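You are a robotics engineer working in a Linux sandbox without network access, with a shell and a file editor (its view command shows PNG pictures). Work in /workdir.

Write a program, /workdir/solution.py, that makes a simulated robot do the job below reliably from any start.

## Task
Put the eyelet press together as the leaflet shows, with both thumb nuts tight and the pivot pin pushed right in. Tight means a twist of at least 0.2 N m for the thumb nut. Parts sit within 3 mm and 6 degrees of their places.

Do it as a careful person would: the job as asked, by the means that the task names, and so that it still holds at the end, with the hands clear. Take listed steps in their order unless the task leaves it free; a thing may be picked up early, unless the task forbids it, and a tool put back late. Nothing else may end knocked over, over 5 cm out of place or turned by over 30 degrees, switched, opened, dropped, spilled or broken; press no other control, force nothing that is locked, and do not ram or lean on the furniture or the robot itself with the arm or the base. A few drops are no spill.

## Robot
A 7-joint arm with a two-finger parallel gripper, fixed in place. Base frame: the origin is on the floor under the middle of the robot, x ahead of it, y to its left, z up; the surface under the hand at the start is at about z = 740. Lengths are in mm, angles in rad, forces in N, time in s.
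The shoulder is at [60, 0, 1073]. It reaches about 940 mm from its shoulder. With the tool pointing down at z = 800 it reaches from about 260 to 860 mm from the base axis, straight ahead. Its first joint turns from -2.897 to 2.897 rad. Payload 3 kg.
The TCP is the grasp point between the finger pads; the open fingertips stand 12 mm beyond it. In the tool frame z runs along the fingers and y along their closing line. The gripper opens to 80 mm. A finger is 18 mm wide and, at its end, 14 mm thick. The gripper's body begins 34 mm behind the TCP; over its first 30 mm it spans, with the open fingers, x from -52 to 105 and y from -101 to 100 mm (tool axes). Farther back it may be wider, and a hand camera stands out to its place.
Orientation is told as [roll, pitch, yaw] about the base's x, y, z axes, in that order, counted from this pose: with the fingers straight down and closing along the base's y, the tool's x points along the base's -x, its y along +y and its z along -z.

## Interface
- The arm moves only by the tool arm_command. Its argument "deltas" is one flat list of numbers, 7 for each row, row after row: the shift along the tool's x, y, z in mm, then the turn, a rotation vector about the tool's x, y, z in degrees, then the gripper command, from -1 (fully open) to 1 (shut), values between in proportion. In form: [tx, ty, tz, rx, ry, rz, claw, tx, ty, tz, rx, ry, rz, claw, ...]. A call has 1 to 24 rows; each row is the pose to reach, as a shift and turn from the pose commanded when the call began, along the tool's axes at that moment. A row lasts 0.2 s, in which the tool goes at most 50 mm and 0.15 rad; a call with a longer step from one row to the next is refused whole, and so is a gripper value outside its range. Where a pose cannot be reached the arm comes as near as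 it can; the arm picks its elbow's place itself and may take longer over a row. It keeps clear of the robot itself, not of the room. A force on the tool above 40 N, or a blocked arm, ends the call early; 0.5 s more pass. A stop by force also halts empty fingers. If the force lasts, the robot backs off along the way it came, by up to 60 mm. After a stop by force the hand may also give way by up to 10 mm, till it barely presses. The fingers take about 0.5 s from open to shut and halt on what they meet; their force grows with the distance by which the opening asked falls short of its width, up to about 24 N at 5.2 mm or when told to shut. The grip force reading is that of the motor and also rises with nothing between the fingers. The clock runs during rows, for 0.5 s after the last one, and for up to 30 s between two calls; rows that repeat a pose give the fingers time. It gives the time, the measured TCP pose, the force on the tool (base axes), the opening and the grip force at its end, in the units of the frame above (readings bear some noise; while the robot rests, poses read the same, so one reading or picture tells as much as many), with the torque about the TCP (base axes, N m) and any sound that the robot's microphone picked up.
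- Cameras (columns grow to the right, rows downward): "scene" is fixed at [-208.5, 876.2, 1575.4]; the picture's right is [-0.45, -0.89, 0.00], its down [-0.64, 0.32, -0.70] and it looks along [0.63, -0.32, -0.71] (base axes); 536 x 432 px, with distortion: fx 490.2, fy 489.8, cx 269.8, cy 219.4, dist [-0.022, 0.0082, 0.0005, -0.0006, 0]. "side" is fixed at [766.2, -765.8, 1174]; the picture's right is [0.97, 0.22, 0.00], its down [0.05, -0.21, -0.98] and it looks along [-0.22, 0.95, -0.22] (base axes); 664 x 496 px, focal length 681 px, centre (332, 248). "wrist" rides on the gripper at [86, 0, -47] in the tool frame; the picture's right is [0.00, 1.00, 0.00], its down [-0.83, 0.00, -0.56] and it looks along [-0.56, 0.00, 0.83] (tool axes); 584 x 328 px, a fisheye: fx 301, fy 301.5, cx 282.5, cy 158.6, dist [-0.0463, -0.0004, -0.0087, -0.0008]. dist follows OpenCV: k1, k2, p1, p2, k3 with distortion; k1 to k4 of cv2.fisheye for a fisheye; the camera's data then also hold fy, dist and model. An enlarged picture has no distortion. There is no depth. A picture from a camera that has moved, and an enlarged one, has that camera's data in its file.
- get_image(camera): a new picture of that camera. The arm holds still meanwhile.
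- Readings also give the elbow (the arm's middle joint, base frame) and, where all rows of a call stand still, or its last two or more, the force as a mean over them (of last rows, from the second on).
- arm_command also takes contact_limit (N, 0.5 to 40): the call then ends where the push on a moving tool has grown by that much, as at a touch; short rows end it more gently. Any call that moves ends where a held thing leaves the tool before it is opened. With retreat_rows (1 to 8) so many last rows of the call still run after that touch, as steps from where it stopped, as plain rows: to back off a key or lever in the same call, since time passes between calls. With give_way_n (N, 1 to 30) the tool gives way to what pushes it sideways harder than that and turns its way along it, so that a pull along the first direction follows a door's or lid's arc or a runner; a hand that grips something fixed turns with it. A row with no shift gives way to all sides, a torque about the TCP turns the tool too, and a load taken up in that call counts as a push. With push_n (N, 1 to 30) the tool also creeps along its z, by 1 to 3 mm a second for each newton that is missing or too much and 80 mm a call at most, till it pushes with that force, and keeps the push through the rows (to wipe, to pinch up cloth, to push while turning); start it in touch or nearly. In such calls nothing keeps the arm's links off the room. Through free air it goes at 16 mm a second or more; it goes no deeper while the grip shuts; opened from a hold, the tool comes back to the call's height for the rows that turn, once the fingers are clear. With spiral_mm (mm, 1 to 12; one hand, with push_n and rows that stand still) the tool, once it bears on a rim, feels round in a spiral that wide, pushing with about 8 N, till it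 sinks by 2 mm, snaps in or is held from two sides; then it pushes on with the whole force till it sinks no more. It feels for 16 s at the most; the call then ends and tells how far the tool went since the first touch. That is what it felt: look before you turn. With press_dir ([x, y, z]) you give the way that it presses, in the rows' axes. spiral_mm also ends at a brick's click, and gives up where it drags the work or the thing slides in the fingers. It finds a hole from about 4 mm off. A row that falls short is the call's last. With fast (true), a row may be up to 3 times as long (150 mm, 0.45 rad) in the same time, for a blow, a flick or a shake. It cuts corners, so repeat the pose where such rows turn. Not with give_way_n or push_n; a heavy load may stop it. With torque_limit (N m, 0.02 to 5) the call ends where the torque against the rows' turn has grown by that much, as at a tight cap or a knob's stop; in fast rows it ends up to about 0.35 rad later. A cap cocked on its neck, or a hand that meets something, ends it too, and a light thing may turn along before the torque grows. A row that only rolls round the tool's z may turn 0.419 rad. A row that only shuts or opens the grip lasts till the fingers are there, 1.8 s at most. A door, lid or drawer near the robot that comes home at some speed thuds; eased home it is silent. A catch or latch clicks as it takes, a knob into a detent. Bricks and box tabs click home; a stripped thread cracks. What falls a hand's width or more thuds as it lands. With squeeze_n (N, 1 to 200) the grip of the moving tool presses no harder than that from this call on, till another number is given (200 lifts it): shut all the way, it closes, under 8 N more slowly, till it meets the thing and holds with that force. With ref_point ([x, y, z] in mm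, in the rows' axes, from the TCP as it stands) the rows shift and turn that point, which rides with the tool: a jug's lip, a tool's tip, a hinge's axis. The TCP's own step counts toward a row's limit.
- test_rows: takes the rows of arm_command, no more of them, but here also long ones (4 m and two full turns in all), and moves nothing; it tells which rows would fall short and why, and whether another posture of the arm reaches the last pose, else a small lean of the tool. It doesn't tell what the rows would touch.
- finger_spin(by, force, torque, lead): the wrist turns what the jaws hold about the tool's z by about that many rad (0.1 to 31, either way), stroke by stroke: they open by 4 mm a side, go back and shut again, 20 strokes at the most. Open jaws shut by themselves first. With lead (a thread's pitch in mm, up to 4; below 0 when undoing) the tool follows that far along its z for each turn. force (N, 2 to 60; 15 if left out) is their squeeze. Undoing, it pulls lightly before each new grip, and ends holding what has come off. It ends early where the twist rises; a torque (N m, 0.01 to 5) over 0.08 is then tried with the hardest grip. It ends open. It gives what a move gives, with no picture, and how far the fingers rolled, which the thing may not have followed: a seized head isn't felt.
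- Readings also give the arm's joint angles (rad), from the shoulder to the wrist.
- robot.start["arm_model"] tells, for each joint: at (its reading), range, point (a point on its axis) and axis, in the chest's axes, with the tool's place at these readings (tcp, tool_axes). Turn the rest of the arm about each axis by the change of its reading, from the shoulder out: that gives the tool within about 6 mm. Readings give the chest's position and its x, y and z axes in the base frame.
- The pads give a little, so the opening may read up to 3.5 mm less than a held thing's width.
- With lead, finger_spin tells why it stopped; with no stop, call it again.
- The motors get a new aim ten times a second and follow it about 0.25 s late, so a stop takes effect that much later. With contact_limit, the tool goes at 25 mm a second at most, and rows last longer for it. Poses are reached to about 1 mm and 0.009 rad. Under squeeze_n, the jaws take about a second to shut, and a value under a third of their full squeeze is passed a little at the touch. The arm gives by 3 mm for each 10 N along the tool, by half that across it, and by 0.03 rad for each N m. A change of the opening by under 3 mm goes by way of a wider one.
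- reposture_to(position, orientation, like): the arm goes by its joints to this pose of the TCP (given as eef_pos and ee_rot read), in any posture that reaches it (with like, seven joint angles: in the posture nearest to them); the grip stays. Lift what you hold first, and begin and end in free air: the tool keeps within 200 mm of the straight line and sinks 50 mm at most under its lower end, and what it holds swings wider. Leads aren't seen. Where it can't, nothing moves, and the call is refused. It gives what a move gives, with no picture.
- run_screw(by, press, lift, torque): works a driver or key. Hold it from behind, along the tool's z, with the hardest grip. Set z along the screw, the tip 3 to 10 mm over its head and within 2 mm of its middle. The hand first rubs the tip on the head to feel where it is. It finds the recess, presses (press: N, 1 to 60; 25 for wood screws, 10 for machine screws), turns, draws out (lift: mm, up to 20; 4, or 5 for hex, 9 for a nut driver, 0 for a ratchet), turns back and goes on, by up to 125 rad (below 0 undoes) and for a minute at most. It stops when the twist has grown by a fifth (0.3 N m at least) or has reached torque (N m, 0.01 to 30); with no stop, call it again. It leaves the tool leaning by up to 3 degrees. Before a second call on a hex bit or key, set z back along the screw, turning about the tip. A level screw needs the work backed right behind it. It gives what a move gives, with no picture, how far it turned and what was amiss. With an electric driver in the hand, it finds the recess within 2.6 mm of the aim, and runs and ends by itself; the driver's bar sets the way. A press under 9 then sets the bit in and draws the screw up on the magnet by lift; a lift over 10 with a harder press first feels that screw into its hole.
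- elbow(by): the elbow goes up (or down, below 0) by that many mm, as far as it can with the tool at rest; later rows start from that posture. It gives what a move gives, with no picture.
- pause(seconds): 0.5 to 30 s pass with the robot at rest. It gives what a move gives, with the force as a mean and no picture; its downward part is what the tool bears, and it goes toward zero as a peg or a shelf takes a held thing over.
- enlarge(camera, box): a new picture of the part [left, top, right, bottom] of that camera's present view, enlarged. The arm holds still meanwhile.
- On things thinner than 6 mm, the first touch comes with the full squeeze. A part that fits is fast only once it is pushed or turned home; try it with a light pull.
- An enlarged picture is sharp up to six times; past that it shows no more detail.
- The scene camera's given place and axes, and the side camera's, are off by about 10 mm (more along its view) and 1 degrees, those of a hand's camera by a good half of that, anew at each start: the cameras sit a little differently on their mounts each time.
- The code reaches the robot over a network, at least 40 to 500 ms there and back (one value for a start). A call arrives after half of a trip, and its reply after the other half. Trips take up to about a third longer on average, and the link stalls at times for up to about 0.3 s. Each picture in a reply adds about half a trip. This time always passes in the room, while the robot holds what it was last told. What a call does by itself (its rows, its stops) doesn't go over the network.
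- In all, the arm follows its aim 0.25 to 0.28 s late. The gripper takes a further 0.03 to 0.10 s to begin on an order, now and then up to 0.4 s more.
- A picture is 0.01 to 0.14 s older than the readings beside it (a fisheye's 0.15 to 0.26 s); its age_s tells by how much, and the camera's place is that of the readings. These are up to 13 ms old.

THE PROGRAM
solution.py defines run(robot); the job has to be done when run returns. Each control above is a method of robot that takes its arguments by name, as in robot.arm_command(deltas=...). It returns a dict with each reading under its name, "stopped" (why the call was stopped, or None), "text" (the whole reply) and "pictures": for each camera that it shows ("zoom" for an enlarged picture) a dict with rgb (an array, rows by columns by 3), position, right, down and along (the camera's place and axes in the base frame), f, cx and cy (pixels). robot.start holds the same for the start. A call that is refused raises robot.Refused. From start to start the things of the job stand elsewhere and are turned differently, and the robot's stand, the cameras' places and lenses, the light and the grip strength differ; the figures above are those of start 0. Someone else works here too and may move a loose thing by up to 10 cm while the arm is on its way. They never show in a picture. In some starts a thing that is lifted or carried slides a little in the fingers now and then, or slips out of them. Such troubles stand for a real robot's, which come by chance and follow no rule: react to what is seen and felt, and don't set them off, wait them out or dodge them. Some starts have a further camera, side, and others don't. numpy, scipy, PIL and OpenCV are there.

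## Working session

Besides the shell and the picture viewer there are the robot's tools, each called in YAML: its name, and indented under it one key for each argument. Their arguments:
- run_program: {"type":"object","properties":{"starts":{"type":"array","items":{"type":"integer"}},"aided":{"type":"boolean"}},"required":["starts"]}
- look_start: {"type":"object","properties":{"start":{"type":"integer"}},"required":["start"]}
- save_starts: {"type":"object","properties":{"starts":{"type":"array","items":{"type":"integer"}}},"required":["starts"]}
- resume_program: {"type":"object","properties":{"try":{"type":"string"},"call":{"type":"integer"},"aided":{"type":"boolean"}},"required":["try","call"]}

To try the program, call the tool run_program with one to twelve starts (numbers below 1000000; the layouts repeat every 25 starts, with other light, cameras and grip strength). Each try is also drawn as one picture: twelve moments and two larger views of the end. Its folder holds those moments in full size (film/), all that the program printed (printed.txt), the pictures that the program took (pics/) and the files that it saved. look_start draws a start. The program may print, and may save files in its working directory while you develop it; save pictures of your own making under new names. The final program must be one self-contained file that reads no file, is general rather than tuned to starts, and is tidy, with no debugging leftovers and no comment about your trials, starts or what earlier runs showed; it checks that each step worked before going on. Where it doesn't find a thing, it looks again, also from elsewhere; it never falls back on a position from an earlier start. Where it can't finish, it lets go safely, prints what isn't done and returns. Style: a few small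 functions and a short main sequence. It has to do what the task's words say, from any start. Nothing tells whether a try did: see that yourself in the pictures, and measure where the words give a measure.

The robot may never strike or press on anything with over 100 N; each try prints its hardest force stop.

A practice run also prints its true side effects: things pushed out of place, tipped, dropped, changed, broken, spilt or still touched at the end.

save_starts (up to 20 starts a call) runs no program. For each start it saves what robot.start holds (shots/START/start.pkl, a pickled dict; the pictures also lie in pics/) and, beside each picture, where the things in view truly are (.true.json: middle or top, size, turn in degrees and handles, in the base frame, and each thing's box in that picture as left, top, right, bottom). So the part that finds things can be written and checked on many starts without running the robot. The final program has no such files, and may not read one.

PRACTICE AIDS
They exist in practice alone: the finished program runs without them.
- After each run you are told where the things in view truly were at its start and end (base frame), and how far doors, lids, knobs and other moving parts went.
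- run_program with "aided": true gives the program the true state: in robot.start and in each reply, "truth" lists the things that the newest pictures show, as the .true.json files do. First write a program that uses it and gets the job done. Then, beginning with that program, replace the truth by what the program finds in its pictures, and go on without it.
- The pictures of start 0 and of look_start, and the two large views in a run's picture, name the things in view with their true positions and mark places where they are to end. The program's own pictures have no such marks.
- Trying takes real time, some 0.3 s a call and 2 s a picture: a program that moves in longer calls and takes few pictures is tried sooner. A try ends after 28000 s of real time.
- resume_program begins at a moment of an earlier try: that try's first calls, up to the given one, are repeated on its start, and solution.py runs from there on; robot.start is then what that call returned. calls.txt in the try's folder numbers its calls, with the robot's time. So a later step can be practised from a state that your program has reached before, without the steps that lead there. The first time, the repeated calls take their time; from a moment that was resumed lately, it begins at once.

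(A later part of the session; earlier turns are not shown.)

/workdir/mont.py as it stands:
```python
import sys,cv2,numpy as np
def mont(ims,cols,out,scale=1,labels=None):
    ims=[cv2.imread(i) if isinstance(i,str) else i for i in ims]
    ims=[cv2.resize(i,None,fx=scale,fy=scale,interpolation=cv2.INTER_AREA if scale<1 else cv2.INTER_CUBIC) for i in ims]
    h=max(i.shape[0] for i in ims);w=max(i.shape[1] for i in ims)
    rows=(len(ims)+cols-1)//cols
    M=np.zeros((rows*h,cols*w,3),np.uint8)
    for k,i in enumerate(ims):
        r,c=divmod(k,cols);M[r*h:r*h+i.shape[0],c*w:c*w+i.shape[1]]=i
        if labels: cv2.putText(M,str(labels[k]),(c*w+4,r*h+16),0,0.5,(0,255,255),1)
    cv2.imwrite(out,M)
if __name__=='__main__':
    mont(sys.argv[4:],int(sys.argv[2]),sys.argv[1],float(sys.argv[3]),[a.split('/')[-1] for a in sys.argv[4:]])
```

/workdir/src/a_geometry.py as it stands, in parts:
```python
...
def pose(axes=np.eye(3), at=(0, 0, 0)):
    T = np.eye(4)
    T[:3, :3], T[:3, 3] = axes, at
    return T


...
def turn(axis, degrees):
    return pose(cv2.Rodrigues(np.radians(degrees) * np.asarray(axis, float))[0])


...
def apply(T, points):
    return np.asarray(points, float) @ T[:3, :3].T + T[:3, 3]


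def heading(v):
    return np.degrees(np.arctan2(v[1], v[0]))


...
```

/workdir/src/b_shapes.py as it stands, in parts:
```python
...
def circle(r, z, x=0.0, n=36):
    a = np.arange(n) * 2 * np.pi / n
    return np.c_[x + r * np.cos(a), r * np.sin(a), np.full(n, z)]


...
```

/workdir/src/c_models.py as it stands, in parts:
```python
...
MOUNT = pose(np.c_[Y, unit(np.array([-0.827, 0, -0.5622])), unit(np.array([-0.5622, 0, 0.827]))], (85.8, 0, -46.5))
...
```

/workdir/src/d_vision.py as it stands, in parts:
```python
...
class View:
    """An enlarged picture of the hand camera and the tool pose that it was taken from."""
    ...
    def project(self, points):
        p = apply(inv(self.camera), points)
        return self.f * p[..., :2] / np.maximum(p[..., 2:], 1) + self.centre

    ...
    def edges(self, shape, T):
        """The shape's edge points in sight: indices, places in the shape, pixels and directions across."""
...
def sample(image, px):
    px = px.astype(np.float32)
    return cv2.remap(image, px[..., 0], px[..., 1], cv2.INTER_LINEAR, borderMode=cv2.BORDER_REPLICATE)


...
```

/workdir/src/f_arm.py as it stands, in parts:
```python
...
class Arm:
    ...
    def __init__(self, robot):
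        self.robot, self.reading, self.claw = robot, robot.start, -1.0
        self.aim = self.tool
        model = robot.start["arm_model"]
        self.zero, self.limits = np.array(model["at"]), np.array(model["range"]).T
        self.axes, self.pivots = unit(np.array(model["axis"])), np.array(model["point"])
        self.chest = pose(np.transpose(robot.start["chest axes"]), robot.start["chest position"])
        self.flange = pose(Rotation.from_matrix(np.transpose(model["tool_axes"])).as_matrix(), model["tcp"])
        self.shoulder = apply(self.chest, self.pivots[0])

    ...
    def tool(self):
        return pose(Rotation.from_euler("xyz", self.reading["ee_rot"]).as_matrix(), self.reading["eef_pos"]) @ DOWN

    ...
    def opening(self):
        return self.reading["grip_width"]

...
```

View /workdir/m.png

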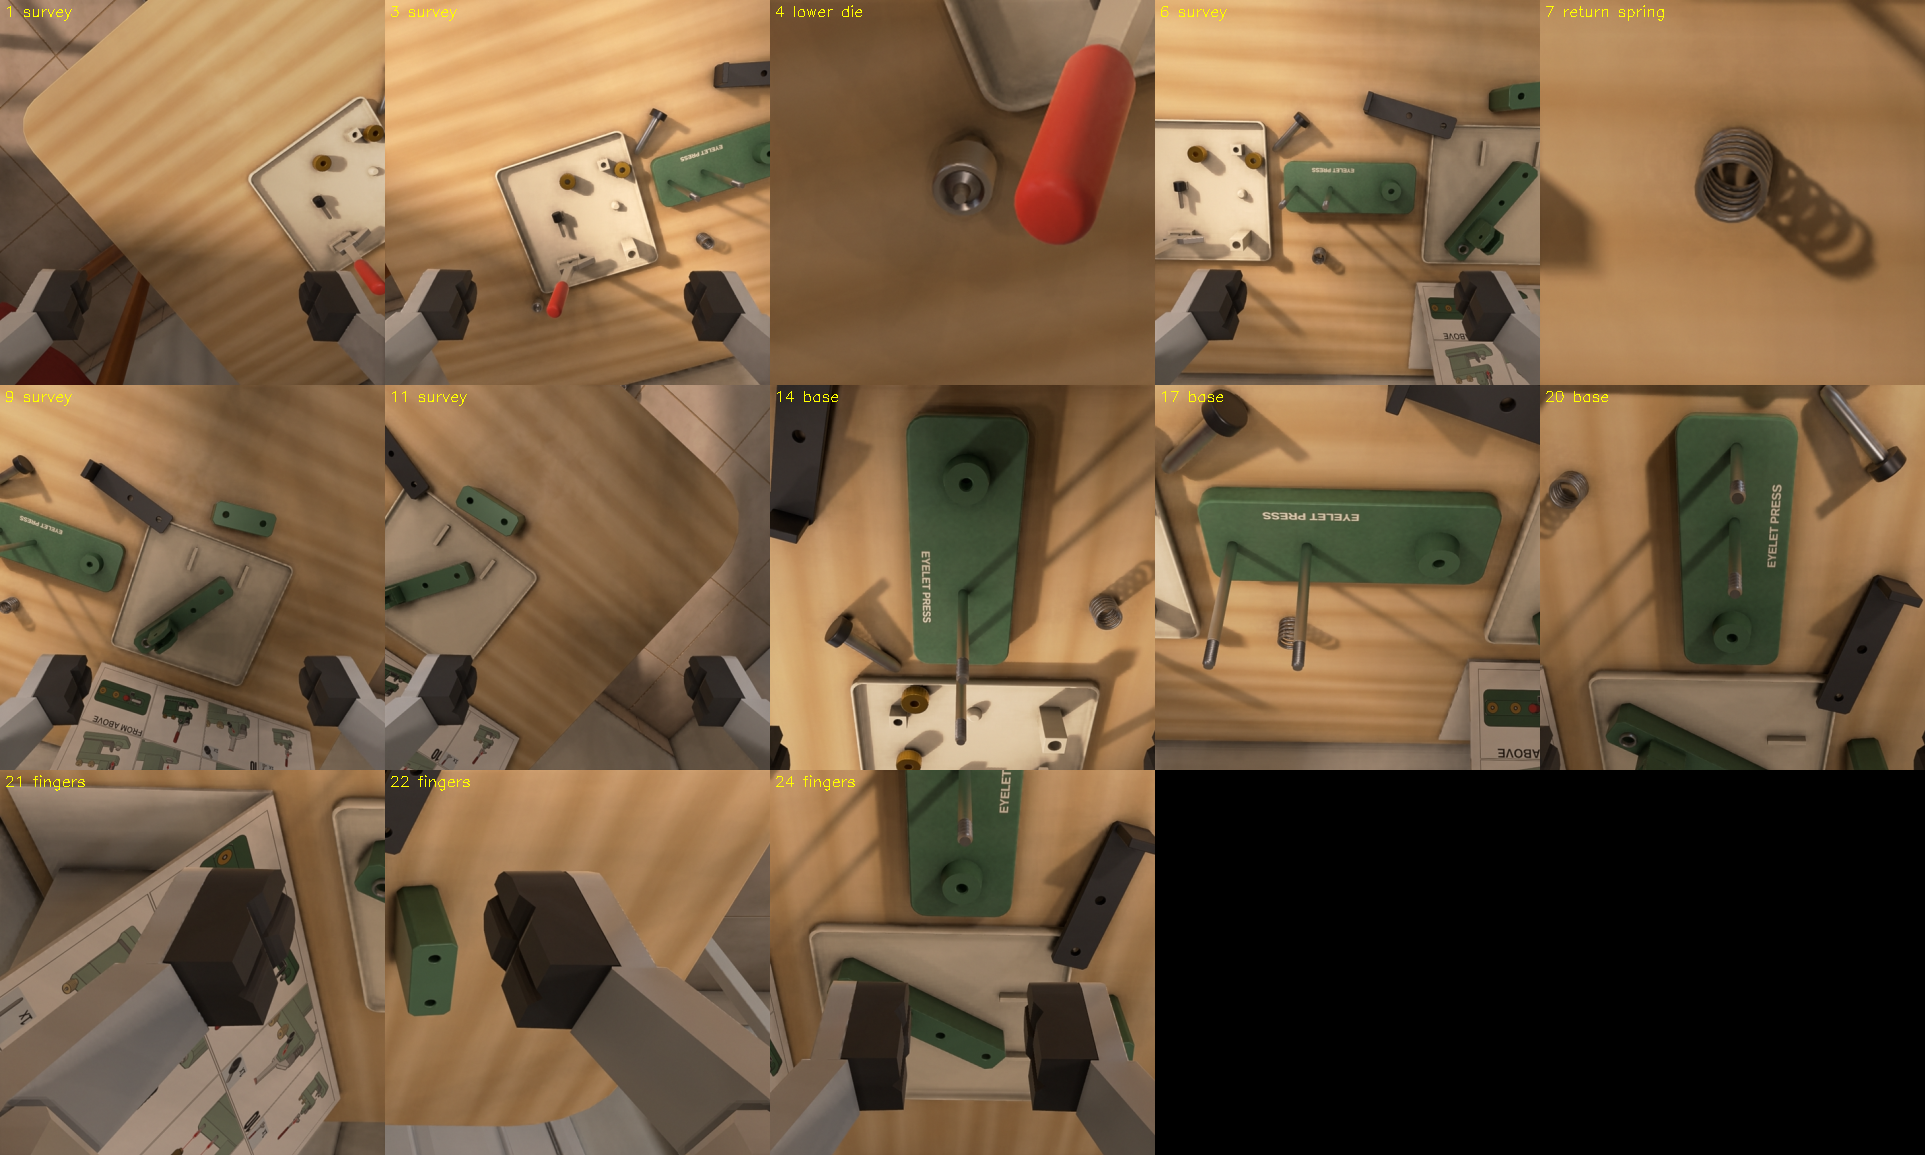

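run_program:
  starts: [6,7,8,9,10,11,12,13,14,15]
  aided: true

```text
start 6: the program ran to its end; ended at 28 s after 25 calls; force stops 0; side effects: none; picture: runs/010_start6/film.png
truly, at the start (base frame, mm): press base middle [472.0, 452.0, 801.0], turned -129.0 degrees; lower die middle [399.0, 547.0, 754.0], turned -90.0 degrees; edge gauge middle [193.0, 593.0, 765.0], turned 62.0 degrees; column block middle [566.0, 660.0, 767.0], turned 28.0 degrees; press head middle [290.0, 719.0, 780.0], turned -42.0 degrees; return spring middle [587.0, 203.0, 751.0], turned -161.0 degrees; press ram middle [876.0, 273.0, 749.0], turned -52.0 degrees; press lever middle [748.0, 367.0, 809.0], turned -45.0 degrees; pivot pin middle [697.0, 314.0, 752.0], turned -45.0 degrees; thumb nut middle [493.0, 276.0, 748.0], turned 46.0 degrees; thumb nut middle [609.0, 272.0, 752.0], turned -8.0 degrees; wide cream tray middle [290.0, 719.0, 746.0], turned -42.0 degrees
truly, at the end (base frame, mm): press base middle [472.0, 452.0, 801.0], turned -129.0 degrees; lower die middle [399.0, 547.0, 754.0], turned -90.0 degrees; edge gauge middle [182.0, 594.0, 764.0], turned 52.0 degrees; column block middle [566.0, 660.0, 767.0], turned 28.0 degrees; press head middle [290.0, 719.0, 780.0], turned -42.0 degrees; return spring middle [587.0, 203.0, 751.0], turned -161.0 degrees; press ram middle [876.0, 273.0, 749.0], turned -52.0 degrees; press lever middle [748.0, 367.0, 809.0], turned -45.0 degrees; pivot pin middle [697.0, 314.0, 752.0], turned -45.0 degrees; thumb nut middle [493.0, 276.0, 748.0], turned 46.0 degrees; thumb nut middle [609.0, 272.0, 752.0], turned -8.0 degrees; narrow cream tray middle [670.0, 338.0, 762.0], turned -45.0 degrees

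start 7: the program ran to its end; ended at 30 s after 25 calls; force stops 0; side effects: none; picture: runs/010_start7/film.png
truly, at the start (base frame, mm): press base middle [608.0, 108.0, 801.0], turned 71.0 degrees; lower die middle [655.0, -53.0, 758.0], turned 80.0 degrees; edge gauge middle [528.0, 463.0, 766.0], turned 122.0 degrees; column block middle [748.0, 192.0, 767.0], turned 68.0 degrees; press head middle [713.0, 369.0, 780.0], turned -111.0 degrees; return spring middle [746.0, -13.0, 751.0], turned 130.0 degrees; press ram middle [679.0, -258.0, 754.0], turned -150.0 degrees; press lever middle [738.0, -169.0, 809.0], turned -90.0 degrees; pivot pin middle [665.0, -171.0, 752.0], turned -90.0 degrees; thumb nut middle [506.0, -100.0, 748.0], turned -123.0 degrees; thumb nut middle [617.0, -212.0, 752.0], turned -114.0 degrees
truly, at the end (base frame, mm): press base middle [608.0, 108.0, 801.0], turned 71.0 degrees; lower die middle [655.0, -53.0, 758.0], turned 80.0 degrees; edge gauge middle [528.0, 463.0, 766.0], turned 122.0 degrees; column block middle [748.0, 192.0, 767.0], turned 68.0 degrees; press head middle [713.0, 369.0, 780.0], turned -111.0 degrees; return spring middle [746.0, -13.0, 751.0], turned 130.0 degrees; press ram middle [679.0, -258.0, 754.0], turned -150.0 degrees; press lever middle [738.0, -169.0, 809.0], turned -90.0 degrees; pivot pin middle [665.0, -171.0, 752.0], turned -90.0 degrees; thumb nut middle [506.0, -100.0, 748.0], turned -123.0 degrees; thumb nut middle [617.0, -212.0, 752.0], turned -114.0 degrees; narrow cream tray middle [663.0, -135.0, 762.0], turned -90.0 degrees; wide cream tray middle [663.0, 365.0, 746.0], turned -90.0 degrees

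start 8: the program ran to its end; ended at 27 s after 24 calls; force stops 0; side effects: none; picture: runs/010_start8/film.png
truly, at the start (base frame, mm): press base middle [591.0, 109.0, 801.0], turned -168.0 degrees; lower die middle [528.0, -218.0, 754.0], turned -87.0 degrees; edge gauge middle [742.0, 315.0, 765.0], turned 68.0 degrees; column block middle [510.0, 322.0, 767.0], turned 91.0 degrees; press head middle [663.0, 315.0, 780.0], turned -90.0 degrees; return spring middle [631.0, -42.0, 751.0], turned 55.0 degrees; press ram middle [919.0, 27.0, 749.0], turned 154.0 degrees; press lever middle [738.0, -220.0, 809.0], turned -90.0 degrees; pivot pin middle [665.0, -221.0, 752.0], turned -90.0 degrees; thumb nut middle [584.0, -226.0, 752.0], turned 153.0 degrees; thumb nut middle [638.0, -348.0, 748.0], turned -139.0 degrees; wide cream tray middle [663.0, 315.0, 746.0], turned -90.0 degrees; narrow cream tray middle [663.0, -185.0, 762.0], turned -90.0 degrees
truly, at the end (base frame, mm): press base middle [591.0, 109.0, 801.0], turned -168.0 degrees; lower die middle [528.0, -218.0, 754.0], turned -87.0 degrees; edge gauge middle [742.0, 315.0, 765.0], turned 68.0 degrees; column block middle [510.0, 322.0, 767.0], turned 91.0 degrees; press head middle [663.0, 315.0, 780.0], turned -90.0 degrees; return spring middle [631.0, -42.0, 751.0], turned 55.0 degrees; press ram middle [919.0, 27.0, 749.0], turned 154.0 degrees; press lever middle [738.0, -220.0, 809.0], turned -90.0 degrees; pivot pin middle [665.0, -221.0, 752.0], turned -90.0 degrees; thumb nut middle [584.0, -226.0, 752.0], turned 153.0 degrees; thumb nut middle [638.0, -348.0, 748.0], turned -139.0 degrees; narrow cream tray middle [663.0, -185.0, 762.0], turned -90.0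 degrees; wide cream tray middle [663.0, 315.0, 746.0], turned -90.0 degrees

start 9: the program ran to its end; ended at 30 s after 25 calls; force stops 0; side effects: none; picture: runs/010_start9/film.png
truly, at the start (base frame, mm): press base middle [663.0, -35.0, 801.0], turned -173.0 degrees; lower die middle [790.0, -319.0, 754.0], turned -150.0 degrees; edge gauge middle [532.0, 138.0, 766.0], turned 73.0 degrees; column block middle [747.0, 168.0, 771.0], turned -114.0 degrees; press head middle [663.0, 165.0, 780.0], turned -90.0 degrees; return spring middle [512.0, -168.0, 751.0], turned 101.0 degrees; press ram middle [651.0, -316.0, 753.0], turned 90.0 degrees; press lever middle [738.0, -370.0, 809.0], turned -90.0 degrees; pivot pin middle [665.0, -371.0, 752.0], turned -90.0 degrees; thumb nut middle [529.0, -294.0, 748.0], turned 148.0 degrees; thumb nut middle [600.0, -331.0, 752.0], turned -78.0 degrees; wide cream tray middle [663.0, 165.0, 746.0], turned -90.0 degrees; narrow cream tray middle [663.0, -335.0, 762.0], turned -90.0 degrees
truly, at the end (base frame, mm): press base middle [663.0, -35.0, 801.0], turned -173.0 degrees; lower die middle [790.0, -319.0, 754.0], turned -150.0 degrees; edge gauge middle [532.0, 138.0, 766.0], turned 73.0 degrees; column block middle [747.0, 168.0, 771.0], turned -114.0 degrees; press head middle [663.0, 165.0, 780.0], turned -90.0 degrees; return spring middle [512.0, -168.0, 751.0], turned 101.0 degrees; press ram middle [651.0, -316.0, 753.0], turned 90.0 degrees; press lever middle [738.0, -370.0, 809.0], turned -90.0 degrees; pivot pin middle [665.0, -371.0, 752.0], turned -90.0 degrees; thumb nut middle [529.0, -294.0, 748.0], turned 148.0 degrees; thumb nut middle [600.0, -331.0, 752.0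], turned -78.0 degrees; narrow cream tray middle [663.0, -335.0, 762.0], turned -90.0 degrees; wide cream tray middle [663.0, 165.0, 746.0], turned -90.0 degrees

start 10: the program ran to its end; ended at 23 s after 25 calls; force stops 0; side effects: none; picture: runs/010_start10/film.png
truly, at the start (base frame, mm): press base middle [638.0, -96.0, 801.0], turned -84.0 degrees; lower die middle [588.0, -235.0, 758.0], turned -94.0 degrees; edge gauge middle [559.0, 287.0, 769.0], turned 78.0 degrees; column block middle [506.0, -22.0, 767.0], turned 165.0 degrees; press head middle [662.0, 213.0, 780.0], turned -96.0 degrees; return spring middle [588.0, -382.0, 755.0], turned 55.0 degrees; press ram middle [819.0, -168.0, 749.0], turned -101.0 degrees; press lever middle [738.0, -369.0, 809.0], turned -90.0 degrees; pivot pin middle [665.0, -371.0, 752.0], turned -90.0 degrees; thumb nut middle [506.0, -335.0, 748.0], turned -38.0 degrees; thumb nut middle [478.0, -445.0, 748.0], turned -7.0 degrees; narrow cream tray middle [663.0, -335.0, 762.0], turned -90.0 degrees
truly, at the end (base frame, mm): press base middle [638.0, -96.0, 801.0], turned -84.0 degrees; lower die middle [588.0, -235.0, 758.0], turned -94.0 degrees; edge gauge middle [559.0, 287.0, 769.0], turned 78.0 degrees; column block middle [506.0, -22.0, 767.0], turned 165.0 degrees; press head middle [662.0, 213.0, 780.0], turned -96.0 degrees; return spring middle [588.0, -382.0, 755.0], turned 55.0 degrees; press ram middle [819.0, -168.0, 749.0], turned -101.0 degrees; press lever middle [738.0, -369.0, 809.0], turned -90.0 degrees; pivot pin middle [665.0, -371.0, 752.0], turned -90.0 degrees; thumb nut middle [506.0, -335.0, 748.0], turned -38.0 degrees; thumb nut middle [478.0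, -445.0, 748.0], turned -7.0 degrees; narrow cream tray middle [663.0, -335.0, 762.0], turned -90.0 degrees

start 11: the program ran to its end; ended at 25 s after 24 calls; force stops 0; side effects: none; picture: runs/010_start11/film.png
truly, at the start (base frame, mm): press base middle [562.0, 159.0, 801.0], turned -13.0 degrees; lower die middle [641.0, -235.0, 754.0], turned -39.0 degrees; edge gauge middle [591.0, 470.0, 769.0], turned 79.0 degrees; column block middle [754.0, 207.0, 767.0], turned 107.0 degrees; press head middle [730.0, 408.0, 780.0], turned 76.0 degrees; return spring middle [495.0, -23.0, 751.0], turned -90.0 degrees; press ram middle [782.0, -263.0, 749.0], turned 104.0 degrees; press lever middle [738.0, -120.0, 809.0], turned -90.0 degrees; pivot pin middle [665.0, -121.0, 752.0], turned -90.0 degrees; thumb nut middle [505.0, -160.0, 748.0], turned -23.0 degrees; thumb nut middle [565.0, -246.0, 748.0], turned 168.0 degrees; narrow cream tray middle [663.0, -85.0, 762.0], turned -90.0 degrees
truly, at the end (base frame, mm): press base middle [562.0, 159.0, 801.0], turned -13.0 degrees; lower die middle [641.0, -235.0, 754.0], turned -39.0 degrees; edge gauge middle [591.0, 470.0, 769.0], turned 79.0 degrees; column block middle [754.0, 207.0, 767.0], turned 107.0 degrees; press head middle [730.0, 408.0, 780.0], turned 76.0 degrees; return spring middle [495.0, -23.0, 751.0], turned -90.0 degrees; press ram middle [782.0, -263.0, 749.0], turned 104.0 degrees; press lever middle [738.0, -120.0, 809.0], turned -90.0 degrees; pivot pin middle [665.0, -121.0, 752.0], turned -90.0 degrees; thumb nut middle [505.0, -160.0, 748.0], turned -23.0 degrees; thumb nut middle [565.0, -246.0, 748.0], turned 168.0 degrees; narrow cream tray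 middle [663.0, -85.0, 762.0], turned -90.0 degrees; wide cream tray middle [673.0, 423.0, 746.0], turned -88.0 degrees

start 12: the program ran to its end; ended at 28 s after 25 calls; force stops 0; side effects: none; picture: runs/010_start12/film.png
truly, at the start (base frame, mm): press base middle [646.0, 60.0, 801.0], turned -92.0 degrees; lower die middle [735.0, 37.0, 754.0], turned -179.0 degrees; edge gauge middle [554.0, 429.0, 769.0], turned 124.0 degrees; column block middle [535.0, 64.0, 767.0], turned 163.0 degrees; press head middle [673.0, 300.0, 780.0], turned 87.0 degrees; return spring middle [477.0, -304.0, 751.0], turned 125.0 degrees; press ram middle [400.0, -168.0, 750.0], turned -49.0 degrees; press lever middle [738.0, -219.0, 809.0], turned -90.0 degrees; pivot pin middle [665.0, -221.0, 752.0], turned -90.0 degrees; thumb nut middle [478.0, -158.0, 748.0], turned -11.0 degrees; thumb nut middle [561.0, -198.0, 752.0], turned 137.0 degrees; wide cream tray middle [663.0, 315.0, 746.0], turned -90.0 degrees; narrow cream tray middle [663.0, -185.0, 762.0], turned -90.0 degrees
truly, at the end (base frame, mm): press base middle [646.0, 60.0, 801.0], turned -92.0 degrees; lower die middle [735.0, 37.0, 754.0], turned -179.0 degrees; edge gauge middle [554.0, 429.0, 769.0], turned 124.0 degrees; column block middle [535.0, 64.0, 767.0], turned 163.0 degrees; press head middle [673.0, 300.0, 780.0], turned 87.0 degrees; return spring middle [477.0, -304.0, 751.0], turned 125.0 degrees; press ram middle [400.0, -168.0, 750.0], turned -49.0 degrees; press lever middle [738.0, -219.0, 809.0], turned -90.0 degrees; pivot pin middle [665.0, -221.0, 752.0], turned -90.0 degrees; thumb nut middle [478.0, -158.0, 748.0], turned -11.0 degrees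; thumb nut middle [561.0, -198.0, 752.0], turned 137.0 degrees; narrow cream tray middle [663.0, -185.0, 762.0], turned -90.0 degrees; wide cream tray middle [663.0, 315.0, 746.0], turned -90.0 degrees

start 13: the program ran to its end; ended at 24 s after 25 calls; force stops 0; side effects: none; picture: runs/010_start13/film.png
truly, at the start (base frame, mm): press base middle [512.0, 481.0, 801.0], turned -137.0 degrees; lower die middle [795.0, 259.0, 754.0], turned 175.0 degrees; edge gauge middle [196.0, 651.0, 769.0], turned -48.0 degrees; column block middle [453.0, 607.0, 767.0], turned 29.0 degrees; press head middle [287.0, 719.0, 780.0], turned -52.0 degrees; return spring middle [862.0, 324.0, 751.0], turned -135.0 degrees; press ram middle [745.0, 502.0, 749.0], turned 44.0 degrees; press lever middle [747.0, 367.0, 809.0], turned -45.0 degrees; pivot pin middle [697.0, 314.0, 752.0], turned -45.0 degrees; thumb nut middle [555.0, 247.0, 748.0], turned -89.0 degrees; thumb nut middle [750.0, 155.0, 748.0], turned 56.0 degrees; wide cream tray middle [287.0, 719.0, 746.0], turned -52.0 degrees
truly, at the end (base frame, mm): press base middle [512.0, 481.0, 801.0], turned -137.0 degrees; lower die middle [795.0, 259.0, 754.0], turned 175.0 degrees; edge gauge middle [196.0, 651.0, 769.0], turned -48.0 degrees; column block middle [453.0, 607.0, 767.0], turned 29.0 degrees; press head middle [287.0, 719.0, 780.0], turned -52.0 degrees; return spring middle [862.0, 324.0, 751.0], turned -135.0 degrees; press ram middle [745.0, 502.0, 749.0], turned 44.0 degrees; press lever middle [747.0, 367.0, 809.0], turned -45.0 degrees; pivot pin middle [697.0, 314.0, 752.0], turned -45.0 degrees; thumb nut middle [555.0, 247.0, 748.0], turned -89.0 degrees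; thumb nut middle [750.0, 155.0, 748.0], turned 56.0 degrees; narrow cream tray middle [670.0, 338.0, 762.0], turned -45.0 degrees

start 14: the program ran to its end; ended at 24 s after 25 calls; force stops 0; side effects: none; picture: runs/010_start14/film.png
truly, at the start (base frame, mm): press base middle [461.0, 427.0, 801.0], turned 54.0 degrees; lower die middle [625.0, 202.0, 754.0], turned -101.0 degrees; edge gauge middle [609.0, 567.0, 757.0], turned 80.0 degrees; column block middle [422.0, 650.0, 771.0], turned -62.0 degrees; press head middle [331.0, 657.0, 780.0], turned -54.0 degrees; return spring middle [528.0, 344.0, 751.0], turned -157.0 degrees; press ram middle [686.0, 85.0, 749.0], turned 77.0 degrees; press lever middle [783.0, 331.0, 809.0], turned -45.0 degrees; pivot pin middle [732.0, 279.0, 752.0], turned -45.0 degrees; thumb nut middle [623.0, 320.0, 752.0], turned -48.0 degrees; thumb nut middle [720.0, 201.0, 752.0], turned -168.0 degrees; wide cream tray middle [331.0, 657.0, 746.0], turned -54.0 degrees; narrow cream tray middle [706.0, 303.0, 762.0], turned -45.0 degrees
truly, at the end (base frame, mm): press base middle [461.0, 427.0, 801.0], turned 54.0 degrees; lower die middle [625.0, 202.0, 754.0], turned -101.0 degrees; edge gauge middle [609.0, 567.0, 757.0], turned 80.0 degrees; column block middle [422.0, 650.0, 771.0], turned -62.0 degrees; press head middle [331.0, 657.0, 780.0], turned -54.0 degrees; return spring middle [528.0, 344.0, 751.0], turned -157.0 degrees; press ram middle [686.0, 85.0, 749.0], turned 77.0 degrees; press lever middle [783.0, 331.0, 809.0], turned -45.0 degrees; pivot pin middle [732.0, 279.0, 752.0], turned -45.0 degrees; thumb nut middle [623.0, 320.0, 752.0], turned -48.0 degrees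; thumb nut middle [720.0, 201.0, 752.0], turned -168.0 degrees; narrow cream tray middle [706.0, 303.0, 762.0], turned -45.0 degrees; wide cream tray middle [331.0, 657.0, 746.0], turned -54.0 degrees

start 15: the program ran to its end; ended at 27 s after 25 calls; force stops 0; side effects: none; picture: runs/010_start15/film.png
truly, at the start (base frame, mm): press base middle [548.0, 417.0, 801.0], turned -52.0 degrees; lower die middle [722.0, 448.0, 754.0], turned 84.0 degrees; edge gauge middle [373.0, 616.0, 761.0], turned -56.0 degrees; column block middle [443.0, 677.0, 771.0], turned 151.0 degrees; press head middle [249.0, 545.0, 776.0], turned -38.0 degrees; return spring middle [568.0, 215.0, 751.0], turned -72.0 degrees; press ram middle [698.0, 224.0, 753.0], turned -132.0 degrees; press lever middle [818.0, 296.0, 809.0], turned -45.0 degrees; pivot pin middle [768.0, 243.0, 752.0], turned -45.0 degrees; thumb nut middle [689.0, 176.0, 752.0], turned 143.0 degrees; thumb nut middle [744.0, 150.0, 752.0], turned -12.0 degrees; wide cream tray middle [388.0, 621.0, 746.0], turned -45.0 degrees
truly, at the end (base frame, mm): press base middle [548.0, 417.0, 801.0], turned -52.0 degrees; lower die middle [722.0, 448.0, 754.0], turned 84.0 degrees; edge gauge middle [373.0, 616.0, 761.0], turned -56.0 degrees; column block middle [443.0, 677.0, 771.0], turned 151.0 degrees; press head middle [249.0, 545.0, 776.0], turned -38.0 degrees; return spring middle [568.0, 215.0, 751.0], turned -72.0 degrees; press ram middle [698.0, 224.0, 753.0], turned -132.0 degrees; press lever middle [818.0, 296.0, 809.0], turned -45.0 degrees; pivot pin middle [768.0, 243.0, 752.0], turned -45.0 degrees; thumb nut middle [689.0, 176.0, 752.0], turned 143.0 degrees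; thumb nut middle [744.0, 150.0, 752.0], turned -12.0 degrees; narrow cream tray middle [741.0, 267.0, 762.0], turned -45.0 degrees; wide cream tray middle [388.0, 621.0, 746.0], turned -45.0 degrees
```

run_program:
  starts: [16,17,18,19,20,21,22,23,24]
  aided: true

```text
start 16: the program ran to its end; ended at 26 s after 25 calls; force stops 0; side effects: none; picture: runs/011_start16/film.png
truly, at the start (base frame, mm): press base middle [557.0, 501.0, 801.0], turned -45.0 degrees; lower die middle [865.0, 215.0, 754.0], turned -30.0 degrees; edge gauge middle [346.0, 558.0, 767.0], turned 121.0 degrees; column block middle [660.0, 608.0, 767.0], turned 170.0 degrees; press head middle [386.0, 716.0, 780.0], turned 133.0 degrees; return spring middle [742.0, 385.0, 755.0], turned -113.0 degrees; press ram middle [587.0, 356.0, 756.0], turned -96.0 degrees; press lever middle [818.0, 367.0, 809.0], turned -45.0 degrees; pivot pin middle [768.0, 314.0, 752.0], turned -45.0 degrees; thumb nut middle [682.0, 157.0, 748.0], turned 76.0 degrees; thumb nut middle [774.0, 197.0, 748.0], turned 94.0 degrees
truly, at the end (base frame, mm): press base middle [557.0, 501.0, 801.0], turned -45.0 degrees; lower die middle [865.0, 215.0, 754.0], turned -30.0 degrees; edge gauge middle [346.0, 558.0, 767.0], turned 121.0 degrees; column block middle [660.0, 608.0, 767.0], turned 170.0 degrees; press head middle [386.0, 716.0, 780.0], turned 133.0 degrees; return spring middle [742.0, 385.0, 755.0], turned -113.0 degrees; press ram middle [587.0, 356.0, 756.0], turned -96.0 degrees; press lever middle [818.0, 367.0, 809.0], turned -45.0 degrees; pivot pin middle [768.0, 314.0, 752.0], turned -45.0 degrees; thumb nut middle [682.0, 157.0, 748.0], turned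 76.0 degrees; thumb nut middle [774.0, 197.0, 748.0], turned 94.0 degrees; narrow cream tray middle [741.0, 338.0, 762.0], turned -45.0 degrees; wide cream tray middle [376.0, 707.0, 746.0], turned -44.0 degrees

start 17: the program ran to its end; ended at 26 s after 25 calls; force stops 0; side effects: none; picture: runs/011_start17/film.png
truly, at the start (base frame, mm): press base middle [499.0, 444.0, 801.0], turned -31.0 degrees; lower die middle [722.0, 360.0, 758.0], turned -66.0 degrees; edge gauge middle [287.0, 630.0, 769.0], turned 45.0 degrees; column block middle [401.0, 768.0, 771.0], turned -44.0 degrees; press head middle [387.0, 698.0, 780.0], turned -43.0 degrees; return spring middle [720.0, 548.0, 751.0], turned -6.0 degrees; press ram middle [640.0, 521.0, 749.0], turned -136.0 degrees; press lever middle [818.0, 367.0, 809.0], turned -45.0 degrees; pivot pin middle [768.0, 314.0, 752.0], turned -45.0 degrees; thumb nut middle [618.0, 323.0, 752.0], turned -132.0 degrees; thumb nut middle [734.0, 239.0, 752.0], turned -135.0 degrees
truly, at the end (base frame, mm): press base middle [499.0, 444.0, 801.0], turned -31.0 degrees; lower die middle [722.0, 360.0, 758.0], turned -66.0 degrees; edge gauge middle [287.0, 630.0, 769.0], turned 45.0 degrees; column block middle [401.0, 768.0, 771.0], turned -44.0 degrees; press head middle [387.0, 698.0, 780.0], turned -43.0 degrees; return spring middle [720.0, 548.0, 751.0], turned -6.0 degrees; press ram middle [640.0, 521.0, 749.0], turned -136.0 degrees; press lever middle [818.0, 367.0, 809.0], turned -45.0 degrees; pivot pin middle [768.0, 314.0, 752.0], turned -45.0 degrees; thumb nut middle [618.0, 323.0, 752.0], turned -132.0 degrees; thumb nut middle [734.0, 239.0, 752.0], turned -135.0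 degrees; narrow cream tray middle [741.0, 338.0, 762.0], turned -45.0 degrees; wide cream tray middle [387.0, 698.0, 746.0], turned -43.0 degrees

start 18: the program ran to its end; ended at 25 s after 25 calls; force stops 0; side effects: none; picture: runs/011_start18/film.png
truly, at the start (base frame, mm): press base middle [588.0, 425.0, 801.0], turned -160.0 degrees; lower die middle [639.0, 160.0, 754.0], turned 52.0 degrees; edge gauge middle [273.0, 614.0, 769.0], turned 100.0 degrees; column block middle [476.0, 624.0, 771.0], turned -48.0 degrees; press head middle [400.0, 596.0, 780.0], turned -48.0 degrees; return spring middle [721.0, 276.0, 755.0], turned 65.0 degrees; press ram middle [811.0, 207.0, 758.0], turned -170.0 degrees; press lever middle [818.0, 296.0, 809.0], turned -45.0 degrees; pivot pin middle [768.0, 243.0, 752.0], turned -45.0 degrees; thumb nut middle [589.0, 197.0, 748.0], turned -59.0 degrees; thumb nut middle [801.0, 90.0, 748.0], turned 96.0 degrees
truly, at the end (base frame, mm): press base middle [588.0, 425.0, 801.0], turned -160.0 degrees; lower die middle [639.0, 160.0, 754.0], turned 52.0 degrees; edge gauge middle [273.0, 614.0, 769.0], turned 100.0 degrees; column block middle [476.0, 624.0, 771.0], turned -48.0 degrees; press head middle [400.0, 596.0, 780.0], turned -48.0 degrees; return spring middle [721.0, 276.0, 755.0], turned 65.0 degrees; press ram middle [811.0, 207.0, 758.0], turned -170.0 degrees; press lever middle [818.0, 296.0, 809.0], turned -45.0 degrees; pivot pin middle [768.0, 243.0, 752.0], turned -45.0 degrees; thumb nut middle [589.0, 197.0, 748.0], turned -59.0 degrees; thumb nut middle [801.0, 90.0, 748.0], turned 96.0 degrees; narrow cream tray middle [741.0, 267.0, 762.0], turned -45.0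 degrees; wide cream tray middle [400.0, 596.0, 746.0], turned -48.0 degrees

start 19: the program ran to its end; ended at 33 s after 25 calls; force stops 0; side effects: none; picture: runs/011_start19/film.png
truly, at the start (base frame, mm): press base middle [704.0, -88.0, 801.0], turned -77.0 degrees; lower die middle [573.0, -177.0, 754.0], turned 178.0 degrees; edge gauge middle [572.0, 275.0, 769.0], turned 115.0 degrees; column block middle [496.0, 144.0, 767.0], turned -170.0 degrees; press head middle [663.0, 165.0, 780.0], turned -90.0 degrees; return spring middle [867.0, -282.0, 751.0], turned -62.0 degrees; press ram middle [494.0, -161.0, 750.0], turned -38.0 degrees; press lever middle [738.0, -369.0, 809.0], turned -90.0 degrees; pivot pin middle [665.0, -371.0, 752.0], turned -90.0 degrees; thumb nut middle [618.0, -322.0, 752.0], turned 124.0 degrees; thumb nut middle [636.0, -407.0, 752.0], turned -98.0 degrees; narrow cream tray middle [663.0, -335.0, 762.0], turned -90.0 degrees
truly, at the end (base frame, mm): press base middle [704.0, -88.0, 801.0], turned -77.0 degrees; lower die middle [573.0, -177.0, 754.0], turned 178.0 degrees; edge gauge middle [572.0, 275.0, 769.0], turned 115.0 degrees; column block middle [496.0, 144.0, 767.0], turned -170.0 degrees; press head middle [663.0, 165.0, 780.0], turned -90.0 degrees; return spring middle [867.0, -282.0, 751.0], turned -62.0 degrees; press ram middle [494.0, -161.0, 750.0], turned -38.0 degrees; press lever middle [738.0, -369.0, 809.0], turned -90.0 degrees; pivot pin middle [665.0, -371.0, 752.0], turned -90.0 degrees; thumb nut middle [618.0, -322.0, 752.0], turned 124.0 degrees; thumb nut middle [636.0, -407.0, 752.0], turned -98.0 degrees; narrow cream tray middle [663.0, -335.0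, 762.0], turned -90.0 degrees; wide cream tray middle [663.0, 165.0, 746.0], turned -90.0 degrees

start 20: the program ran to its end; ended at 24 s after 25 calls; force stops 0; side effects: none; picture: runs/011_start20/film.png
truly, at the start (base frame, mm): press base middle [625.0, 495.0, 801.0], turned -103.0 degrees; lower die middle [643.0, 296.0, 758.0], turned 5.0 degrees; edge gauge middle [475.0, 386.0, 757.0], turned -68.0 degrees; column block middle [432.0, 760.0, 771.0], turned 119.0 degrees; press head middle [286.0, 567.0, 776.0], turned 131.0 degrees; return spring middle [607.0, 232.0, 751.0], turned -83.0 degrees; press ram middle [787.0, 216.0, 753.0], turned -178.0 degrees; press lever middle [854.0, 332.0, 809.0], turned -45.0 degrees; pivot pin middle [803.0, 279.0, 752.0], turned -45.0 degrees; thumb nut middle [700.0, 142.0, 748.0], turned -66.0 degrees; thumb nut middle [741.0, 100.0, 748.0], turned 146.0 degrees; narrow cream tray middle [776.0, 303.0, 762.0], turned -45.0 degrees
truly, at the end (base frame, mm): press base middle [625.0, 495.0, 801.0], turned -103.0 degrees; lower die middle [643.0, 296.0, 758.0], turned 5.0 degrees; edge gauge middle [475.0, 386.0, 757.0], turned -68.0 degrees; column block middle [432.0, 760.0, 771.0], turned 119.0 degrees; press head middle [286.0, 567.0, 776.0], turned 131.0 degrees; return spring middle [607.0, 232.0, 751.0], turned -83.0 degrees; press ram middle [787.0, 216.0, 753.0], turned -178.0 degrees; press lever middle [854.0, 332.0, 809.0], turned -45.0 degrees; pivot pin middle [803.0, 279.0, 752.0], turned -45.0 degrees; thumb nut middle [700.0, 142.0, 748.0], turned -66.0 degrees; thumb nut middle [741.0, 100.0, 748.0], turned 146.0 degrees; narrow cream tray middle [776.0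, 303.0, 762.0], turned -45.0 degrees; wide cream tray middle [429.0, 664.0, 746.0], turned -46.0 degrees

start 21: the program ran to its end; ended at 36 s after 25 calls; force stops 0; side effects: none; picture: runs/011_start21/film.png
truly, at the start (base frame, mm): press base middle [466.0, 383.0, 801.0], turned 46.0 degrees; lower die middle [701.0, 267.0, 758.0], turned -123.0 degrees; edge gauge middle [359.0, 563.0, 768.0], turned -51.0 degrees; column block middle [409.0, 679.0, 771.0], turned 140.0 degrees; press head middle [653.0, 546.0, 776.0], turned 59.0 degrees; return spring middle [687.0, 473.0, 751.0], turned 127.0 degrees; press ram middle [532.0, 298.0, 749.0], turned 47.0 degrees; press lever middle [854.0, 332.0, 809.0], turned -45.0 degrees; pivot pin middle [803.0, 279.0, 752.0], turned -45.0 degrees; thumb nut middle [709.0, 320.0, 752.0], turned 142.0 degrees; thumb nut middle [725.0, 129.0, 748.0], turned -76.0 degrees; wide cream tray middle [411.0, 668.0, 746.0], turned -46.0 degrees
truly, at the end (base frame, mm): press base middle [466.0, 383.0, 801.0], turned 46.0 degrees; lower die middle [701.0, 267.0, 758.0], turned -123.0 degrees; edge gauge middle [359.0, 563.0, 768.0], turned -51.0 degrees; column block middle [409.0, 679.0, 771.0], turned 140.0 degrees; press head middle [653.0, 546.0, 776.0], turned 59.0 degrees; return spring middle [687.0, 473.0, 751.0], turned 127.0 degrees; press ram middle [532.0, 298.0, 749.0], turned 47.0 degrees; press lever middle [854.0, 332.0, 809.0], turned -45.0 degrees; pivot pin middle [803.0, 279.0, 752.0], turned -45.0 degrees; thumb nut middle [709.0, 320.0, 752.0], turned 142.0 degrees; thumb nut middle [725.0, 129.0, 748.0], turned -76.0 degrees; narrow cream tray middle [776.0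, 303.0, 762.0], turned -45.0 degrees

start 22: the program ran to its end; ended at 27 s after 25 calls; force stops 0; side effects: none; picture: runs/011_start22/film.png
truly, at the start (base frame, mm): press base middle [407.0, 457.0, 801.0], turned -156.0 degrees; lower die middle [635.0, 436.0, 758.0], turned 70.0 degrees; edge gauge middle [287.0, 584.0, 769.0], turned 18.0 degrees; column block middle [561.0, 607.0, 767.0], turned 61.0 degrees; press head middle [299.0, 719.0, 780.0], turned -43.0 degrees; return spring middle [601.0, 551.0, 751.0], turned 65.0 degrees; press ram middle [809.0, 435.0, 750.0], turned -97.0 degrees; press lever middle [747.0, 373.0, 809.0], turned -45.0 degrees; pivot pin middle [697.0, 320.0, 752.0], turned -45.0 degrees; thumb nut middle [622.0, 178.0, 748.0], turned 20.0 degrees; thumb nut middle [758.0, 208.0, 748.0], turned 70.0 degrees; narrow cream tray middle [670.0, 344.0, 762.0], turned -45.0 degrees
truly, at the end (base frame, mm): press base middle [407.0, 457.0, 801.0], turned -156.0 degrees; lower die middle [635.0, 436.0, 758.0], turned 70.0 degrees; edge gauge middle [287.0, 584.0, 769.0], turned 18.0 degrees; column block middle [561.0, 607.0, 767.0], turned 61.0 degrees; press head middle [299.0, 719.0, 780.0], turned -43.0 degrees; return spring middle [601.0, 551.0, 751.0], turned 65.0 degrees; press ram middle [809.0, 435.0, 750.0], turned -97.0 degrees; press lever middle [747.0, 373.0, 809.0], turned -45.0 degrees; pivot pin middle [697.0, 320.0, 752.0], turned -45.0 degrees; thumb nut middle [622.0, 178.0, 748.0], turned 20.0 degrees; thumb nut middle [758.0, 208.0, 748.0], turned 70.0 degrees; narrow cream tray middle [670.0, 344.0, 762.0], turned -45.0 degrees

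start 23: the program ran to its end; ended at 27 s after 24 calls; force stops 0; side effects: none; picture: runs/011_start23/film.png
truly, at the start (base frame, mm): press base middle [601.0, -40.0, 801.0], turned -90.0 degrees; lower die middle [641.0, -385.0, 758.0], turned -63.0 degrees; edge gauge middle [650.0, 196.0, 761.0], turned -97.0 degrees; column block middle [738.0, 185.0, 771.0], turned -90.0 degrees; press head middle [495.0, 270.0, 776.0], turned -107.0 degrees; return spring middle [737.0, 18.0, 751.0], turned 147.0 degrees; press ram middle [506.0, -323.0, 750.0], turned -171.0 degrees; press lever middle [738.0, -319.0, 809.0], turned -90.0 degrees; pivot pin middle [665.0, -321.0, 752.0], turned -90.0 degrees; thumb nut middle [569.0, -298.0, 752.0], turned 37.0 degrees; thumb nut middle [623.0, -441.0, 748.0], turned 106.0 degrees; narrow cream tray middle [663.0, -285.0, 762.0], turned -90.0 degrees
truly, at the end (base frame, mm): press base middle [601.0, -40.0, 801.0], turned -90.0 degrees; lower die middle [641.0, -385.0, 758.0], turned -63.0 degrees; edge gauge middle [650.0, 196.0, 761.0], turned -97.0 degrees; column block middle [738.0, 185.0, 771.0], turned -90.0 degrees; press head middle [495.0, 270.0, 776.0], turned -107.0 degrees; return spring middle [737.0, 18.0, 751.0], turned 147.0 degrees; press ram middle [506.0, -323.0, 750.0], turned -171.0 degrees; press lever middle [738.0, -319.0, 809.0], turned -90.0 degrees; pivot pin middle [665.0, -321.0, 752.0], turned -90.0 degrees; thumb nut middle [569.0, -298.0, 752.0], turned 37.0 degrees; thumb nut middle [623.0, -441.0, 748.0], turned 106.0 degrees; narrow cream tray middle [663.0, -285.0, 762.0], turned -90.0 degrees; wide cream tray middle [663.0, 215.0, 746.0], turned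 -90.0 degrees

start 24: the program ran to its end; ended at 26 s after 24 calls; force stops 0; side effects: none; picture: runs/011_start24/film.png
truly, at the start (base frame, mm): press base middle [317.0, -414.0, 801.0], turned 146.0 degrees; lower die middle [495.0, -407.0, 754.0], turned 11.0 degrees; edge gauge middle [482.0, -233.0, 765.0], turned 111.0 degrees; column block middle [507.0, -550.0, 767.0], turned 47.0 degrees; press head middle [630.0, -293.0, 780.0], turned 72.0 degrees; return spring middle [440.0, -596.0, 751.0], turned -152.0 degrees; press ram middle [184.0, -563.0, 756.0], turned -155.0 degrees; press lever middle [308.0, -740.0, 809.0], turned -132.0 degrees; pivot pin middle [253.0, -692.0, 752.0], turned -132.0 degrees; thumb nut middle [219.0, -498.0, 748.0], turned 49.0 degrees; thumb nut middle [113.0, -594.0, 748.0], turned -143.0 degrees; narrow cream tray middle [276.0, -664.0, 762.0], turned -132.0 degrees
truly, at the end (base frame, mm): press base middle [317.0, -414.0, 801.0], turned 146.0 degrees; lower die middle [495.0, -407.0, 754.0], turned 11.0 degrees; edge gauge middle [461.0, -249.0, 764.0], turned 101.0 degrees; column block middle [507.0, -550.0, 767.0], turned 47.0 degrees; press head middle [630.0, -293.0, 780.0], turned 72.0 degrees; return spring middle [440.0, -596.0, 751.0], turned -152.0 degrees; press ram middle [184.0, -563.0, 756.0], turned -155.0 degrees; press lever middle [308.0, -740.0, 809.0], turned -132.0 degrees; pivot pin middle [253.0, -692.0, 752.0], turned -132.0 degrees; thumb nut middle [219.0, -498.0, 748.0], turned 49.0 degrees; thumb nut middle [113.0, -594.0, 748.0], turned -143.0 degrees; narrow cream tray middle [276.0, -664.0, 762.0], turned -132.0 degrees
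```

```bash
cd /workdir && cat > dev/data.py <<'EOF'
import pickle,sys,glob,time
for f in sorted(glob.glob('/workdir/src/*.py')): exec(compile(open(f).read(),f,'exec'))
sys.path.insert(0,'/workdir')
from mont import mont
np.set_printoptions(precision=2,suppress=True,linewidth=170)
def logfile(s): return [f for f in sorted(glob.glob(f'/workdir/runs/0[01][019]_start{s}/log.pkl'))][-1]
def cam_pose(p): return pose(Rotation.from_matrix(np.c_[p['right'],p['down'],p['along']]).as_matrix(),p['position'])
def load(fn,mount):
    st,log=pickle.load(open(fn,'rb'));V={};r=st;tr={}
    for i,l in enumerate(log):
        if 'eef_pos' in l[2]: r=l[2]
        for t in l[2].get('truth') or []:
            tr[t['name'] if t['name']!='thumb nut' else t['name']+str(round(t['centre'][0]/10))+str(round(t['centre'][1]/10))]=t
        if l[0]=='enlarge' and l[1]['camera']=='wrist':
            p=l[2]['pictures']['zoom']
            V.setdefault(l[4],[]).append(View(p,cam_pose(p)@inv(MOUNT),mount,r['grip_width']))
    return st,V,tr
def draw(im,v,shape,T,col=(255,0,255),r=10):
    i,l,px,ac=v.edges(shape,T)
    for p in px: cv2.circle(im,tuple((p*16).astype(int)),r,col,-1,cv2.LINE_AA,4)
    return im
def overlay(v,shape,T,crop=False):
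    im=v.rgb[...,::-1].copy()
    if not crop: return draw(im,v,shape,T)
    i,l,px,ac=v.edges(shape,T);al=v.project(apply(T,shape.corners))
    al=np.clip(al,0,v.size)
    c=(al.min(0)+al.max(0))/2;h=(al.max(0)-al.min(0)).max()/2+15;s=crop/(2*h)
    im=cv2.warpAffine(im,np.array([[s,0,crop/2-s*c[0]],[0,s,crop/2-s*c[1]]]),(crop,crop),flags=cv2.INTER_CUBIC)
    for p in px: cv2.circle(im,tuple((((p-c)*s+crop/2)*16).astype(int)),10,(255,0,255),-1,cv2.LINE_AA,4)
    return im
EOF
cat > dev/ortho.py <<'EOF'
exec(open('/workdir/dev/data.py').read())
ims=[]
for s in range(25):
    st,V,tr=load(logfile(s),MOUNT.copy())
    az=heading(V['survey'][2].tool[:3,3])
    u,v=np.meshgrid(np.arange(-600,600,2.),np.arange(1050,300,-2.))
    P=apply(turn(Z,az),np.dstack([v,-u,0*u+748]))
    best=np.full(u.shape,1e9);im=np.zeros(u.shape+(3,),np.uint8)
    for w in V['survey']:
        px=w.project(P);d=np.abs(px[...,0]-292)+1e9*((px<0)|(px>583)).any(-1)
        m=d<best;im[m]=sample(w.rgb,px)[m][:,::-1];best=np.minimum(best,d)
    ims.append(im)
mont(ims[:12],3,'/workdir/m.png',1,list(range(12)));mont(ims[12:],3,'/workdir/m2.png',1,list(range(12,25)))
EOF
python dev/ortho.py
```

```text
(no output)
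```

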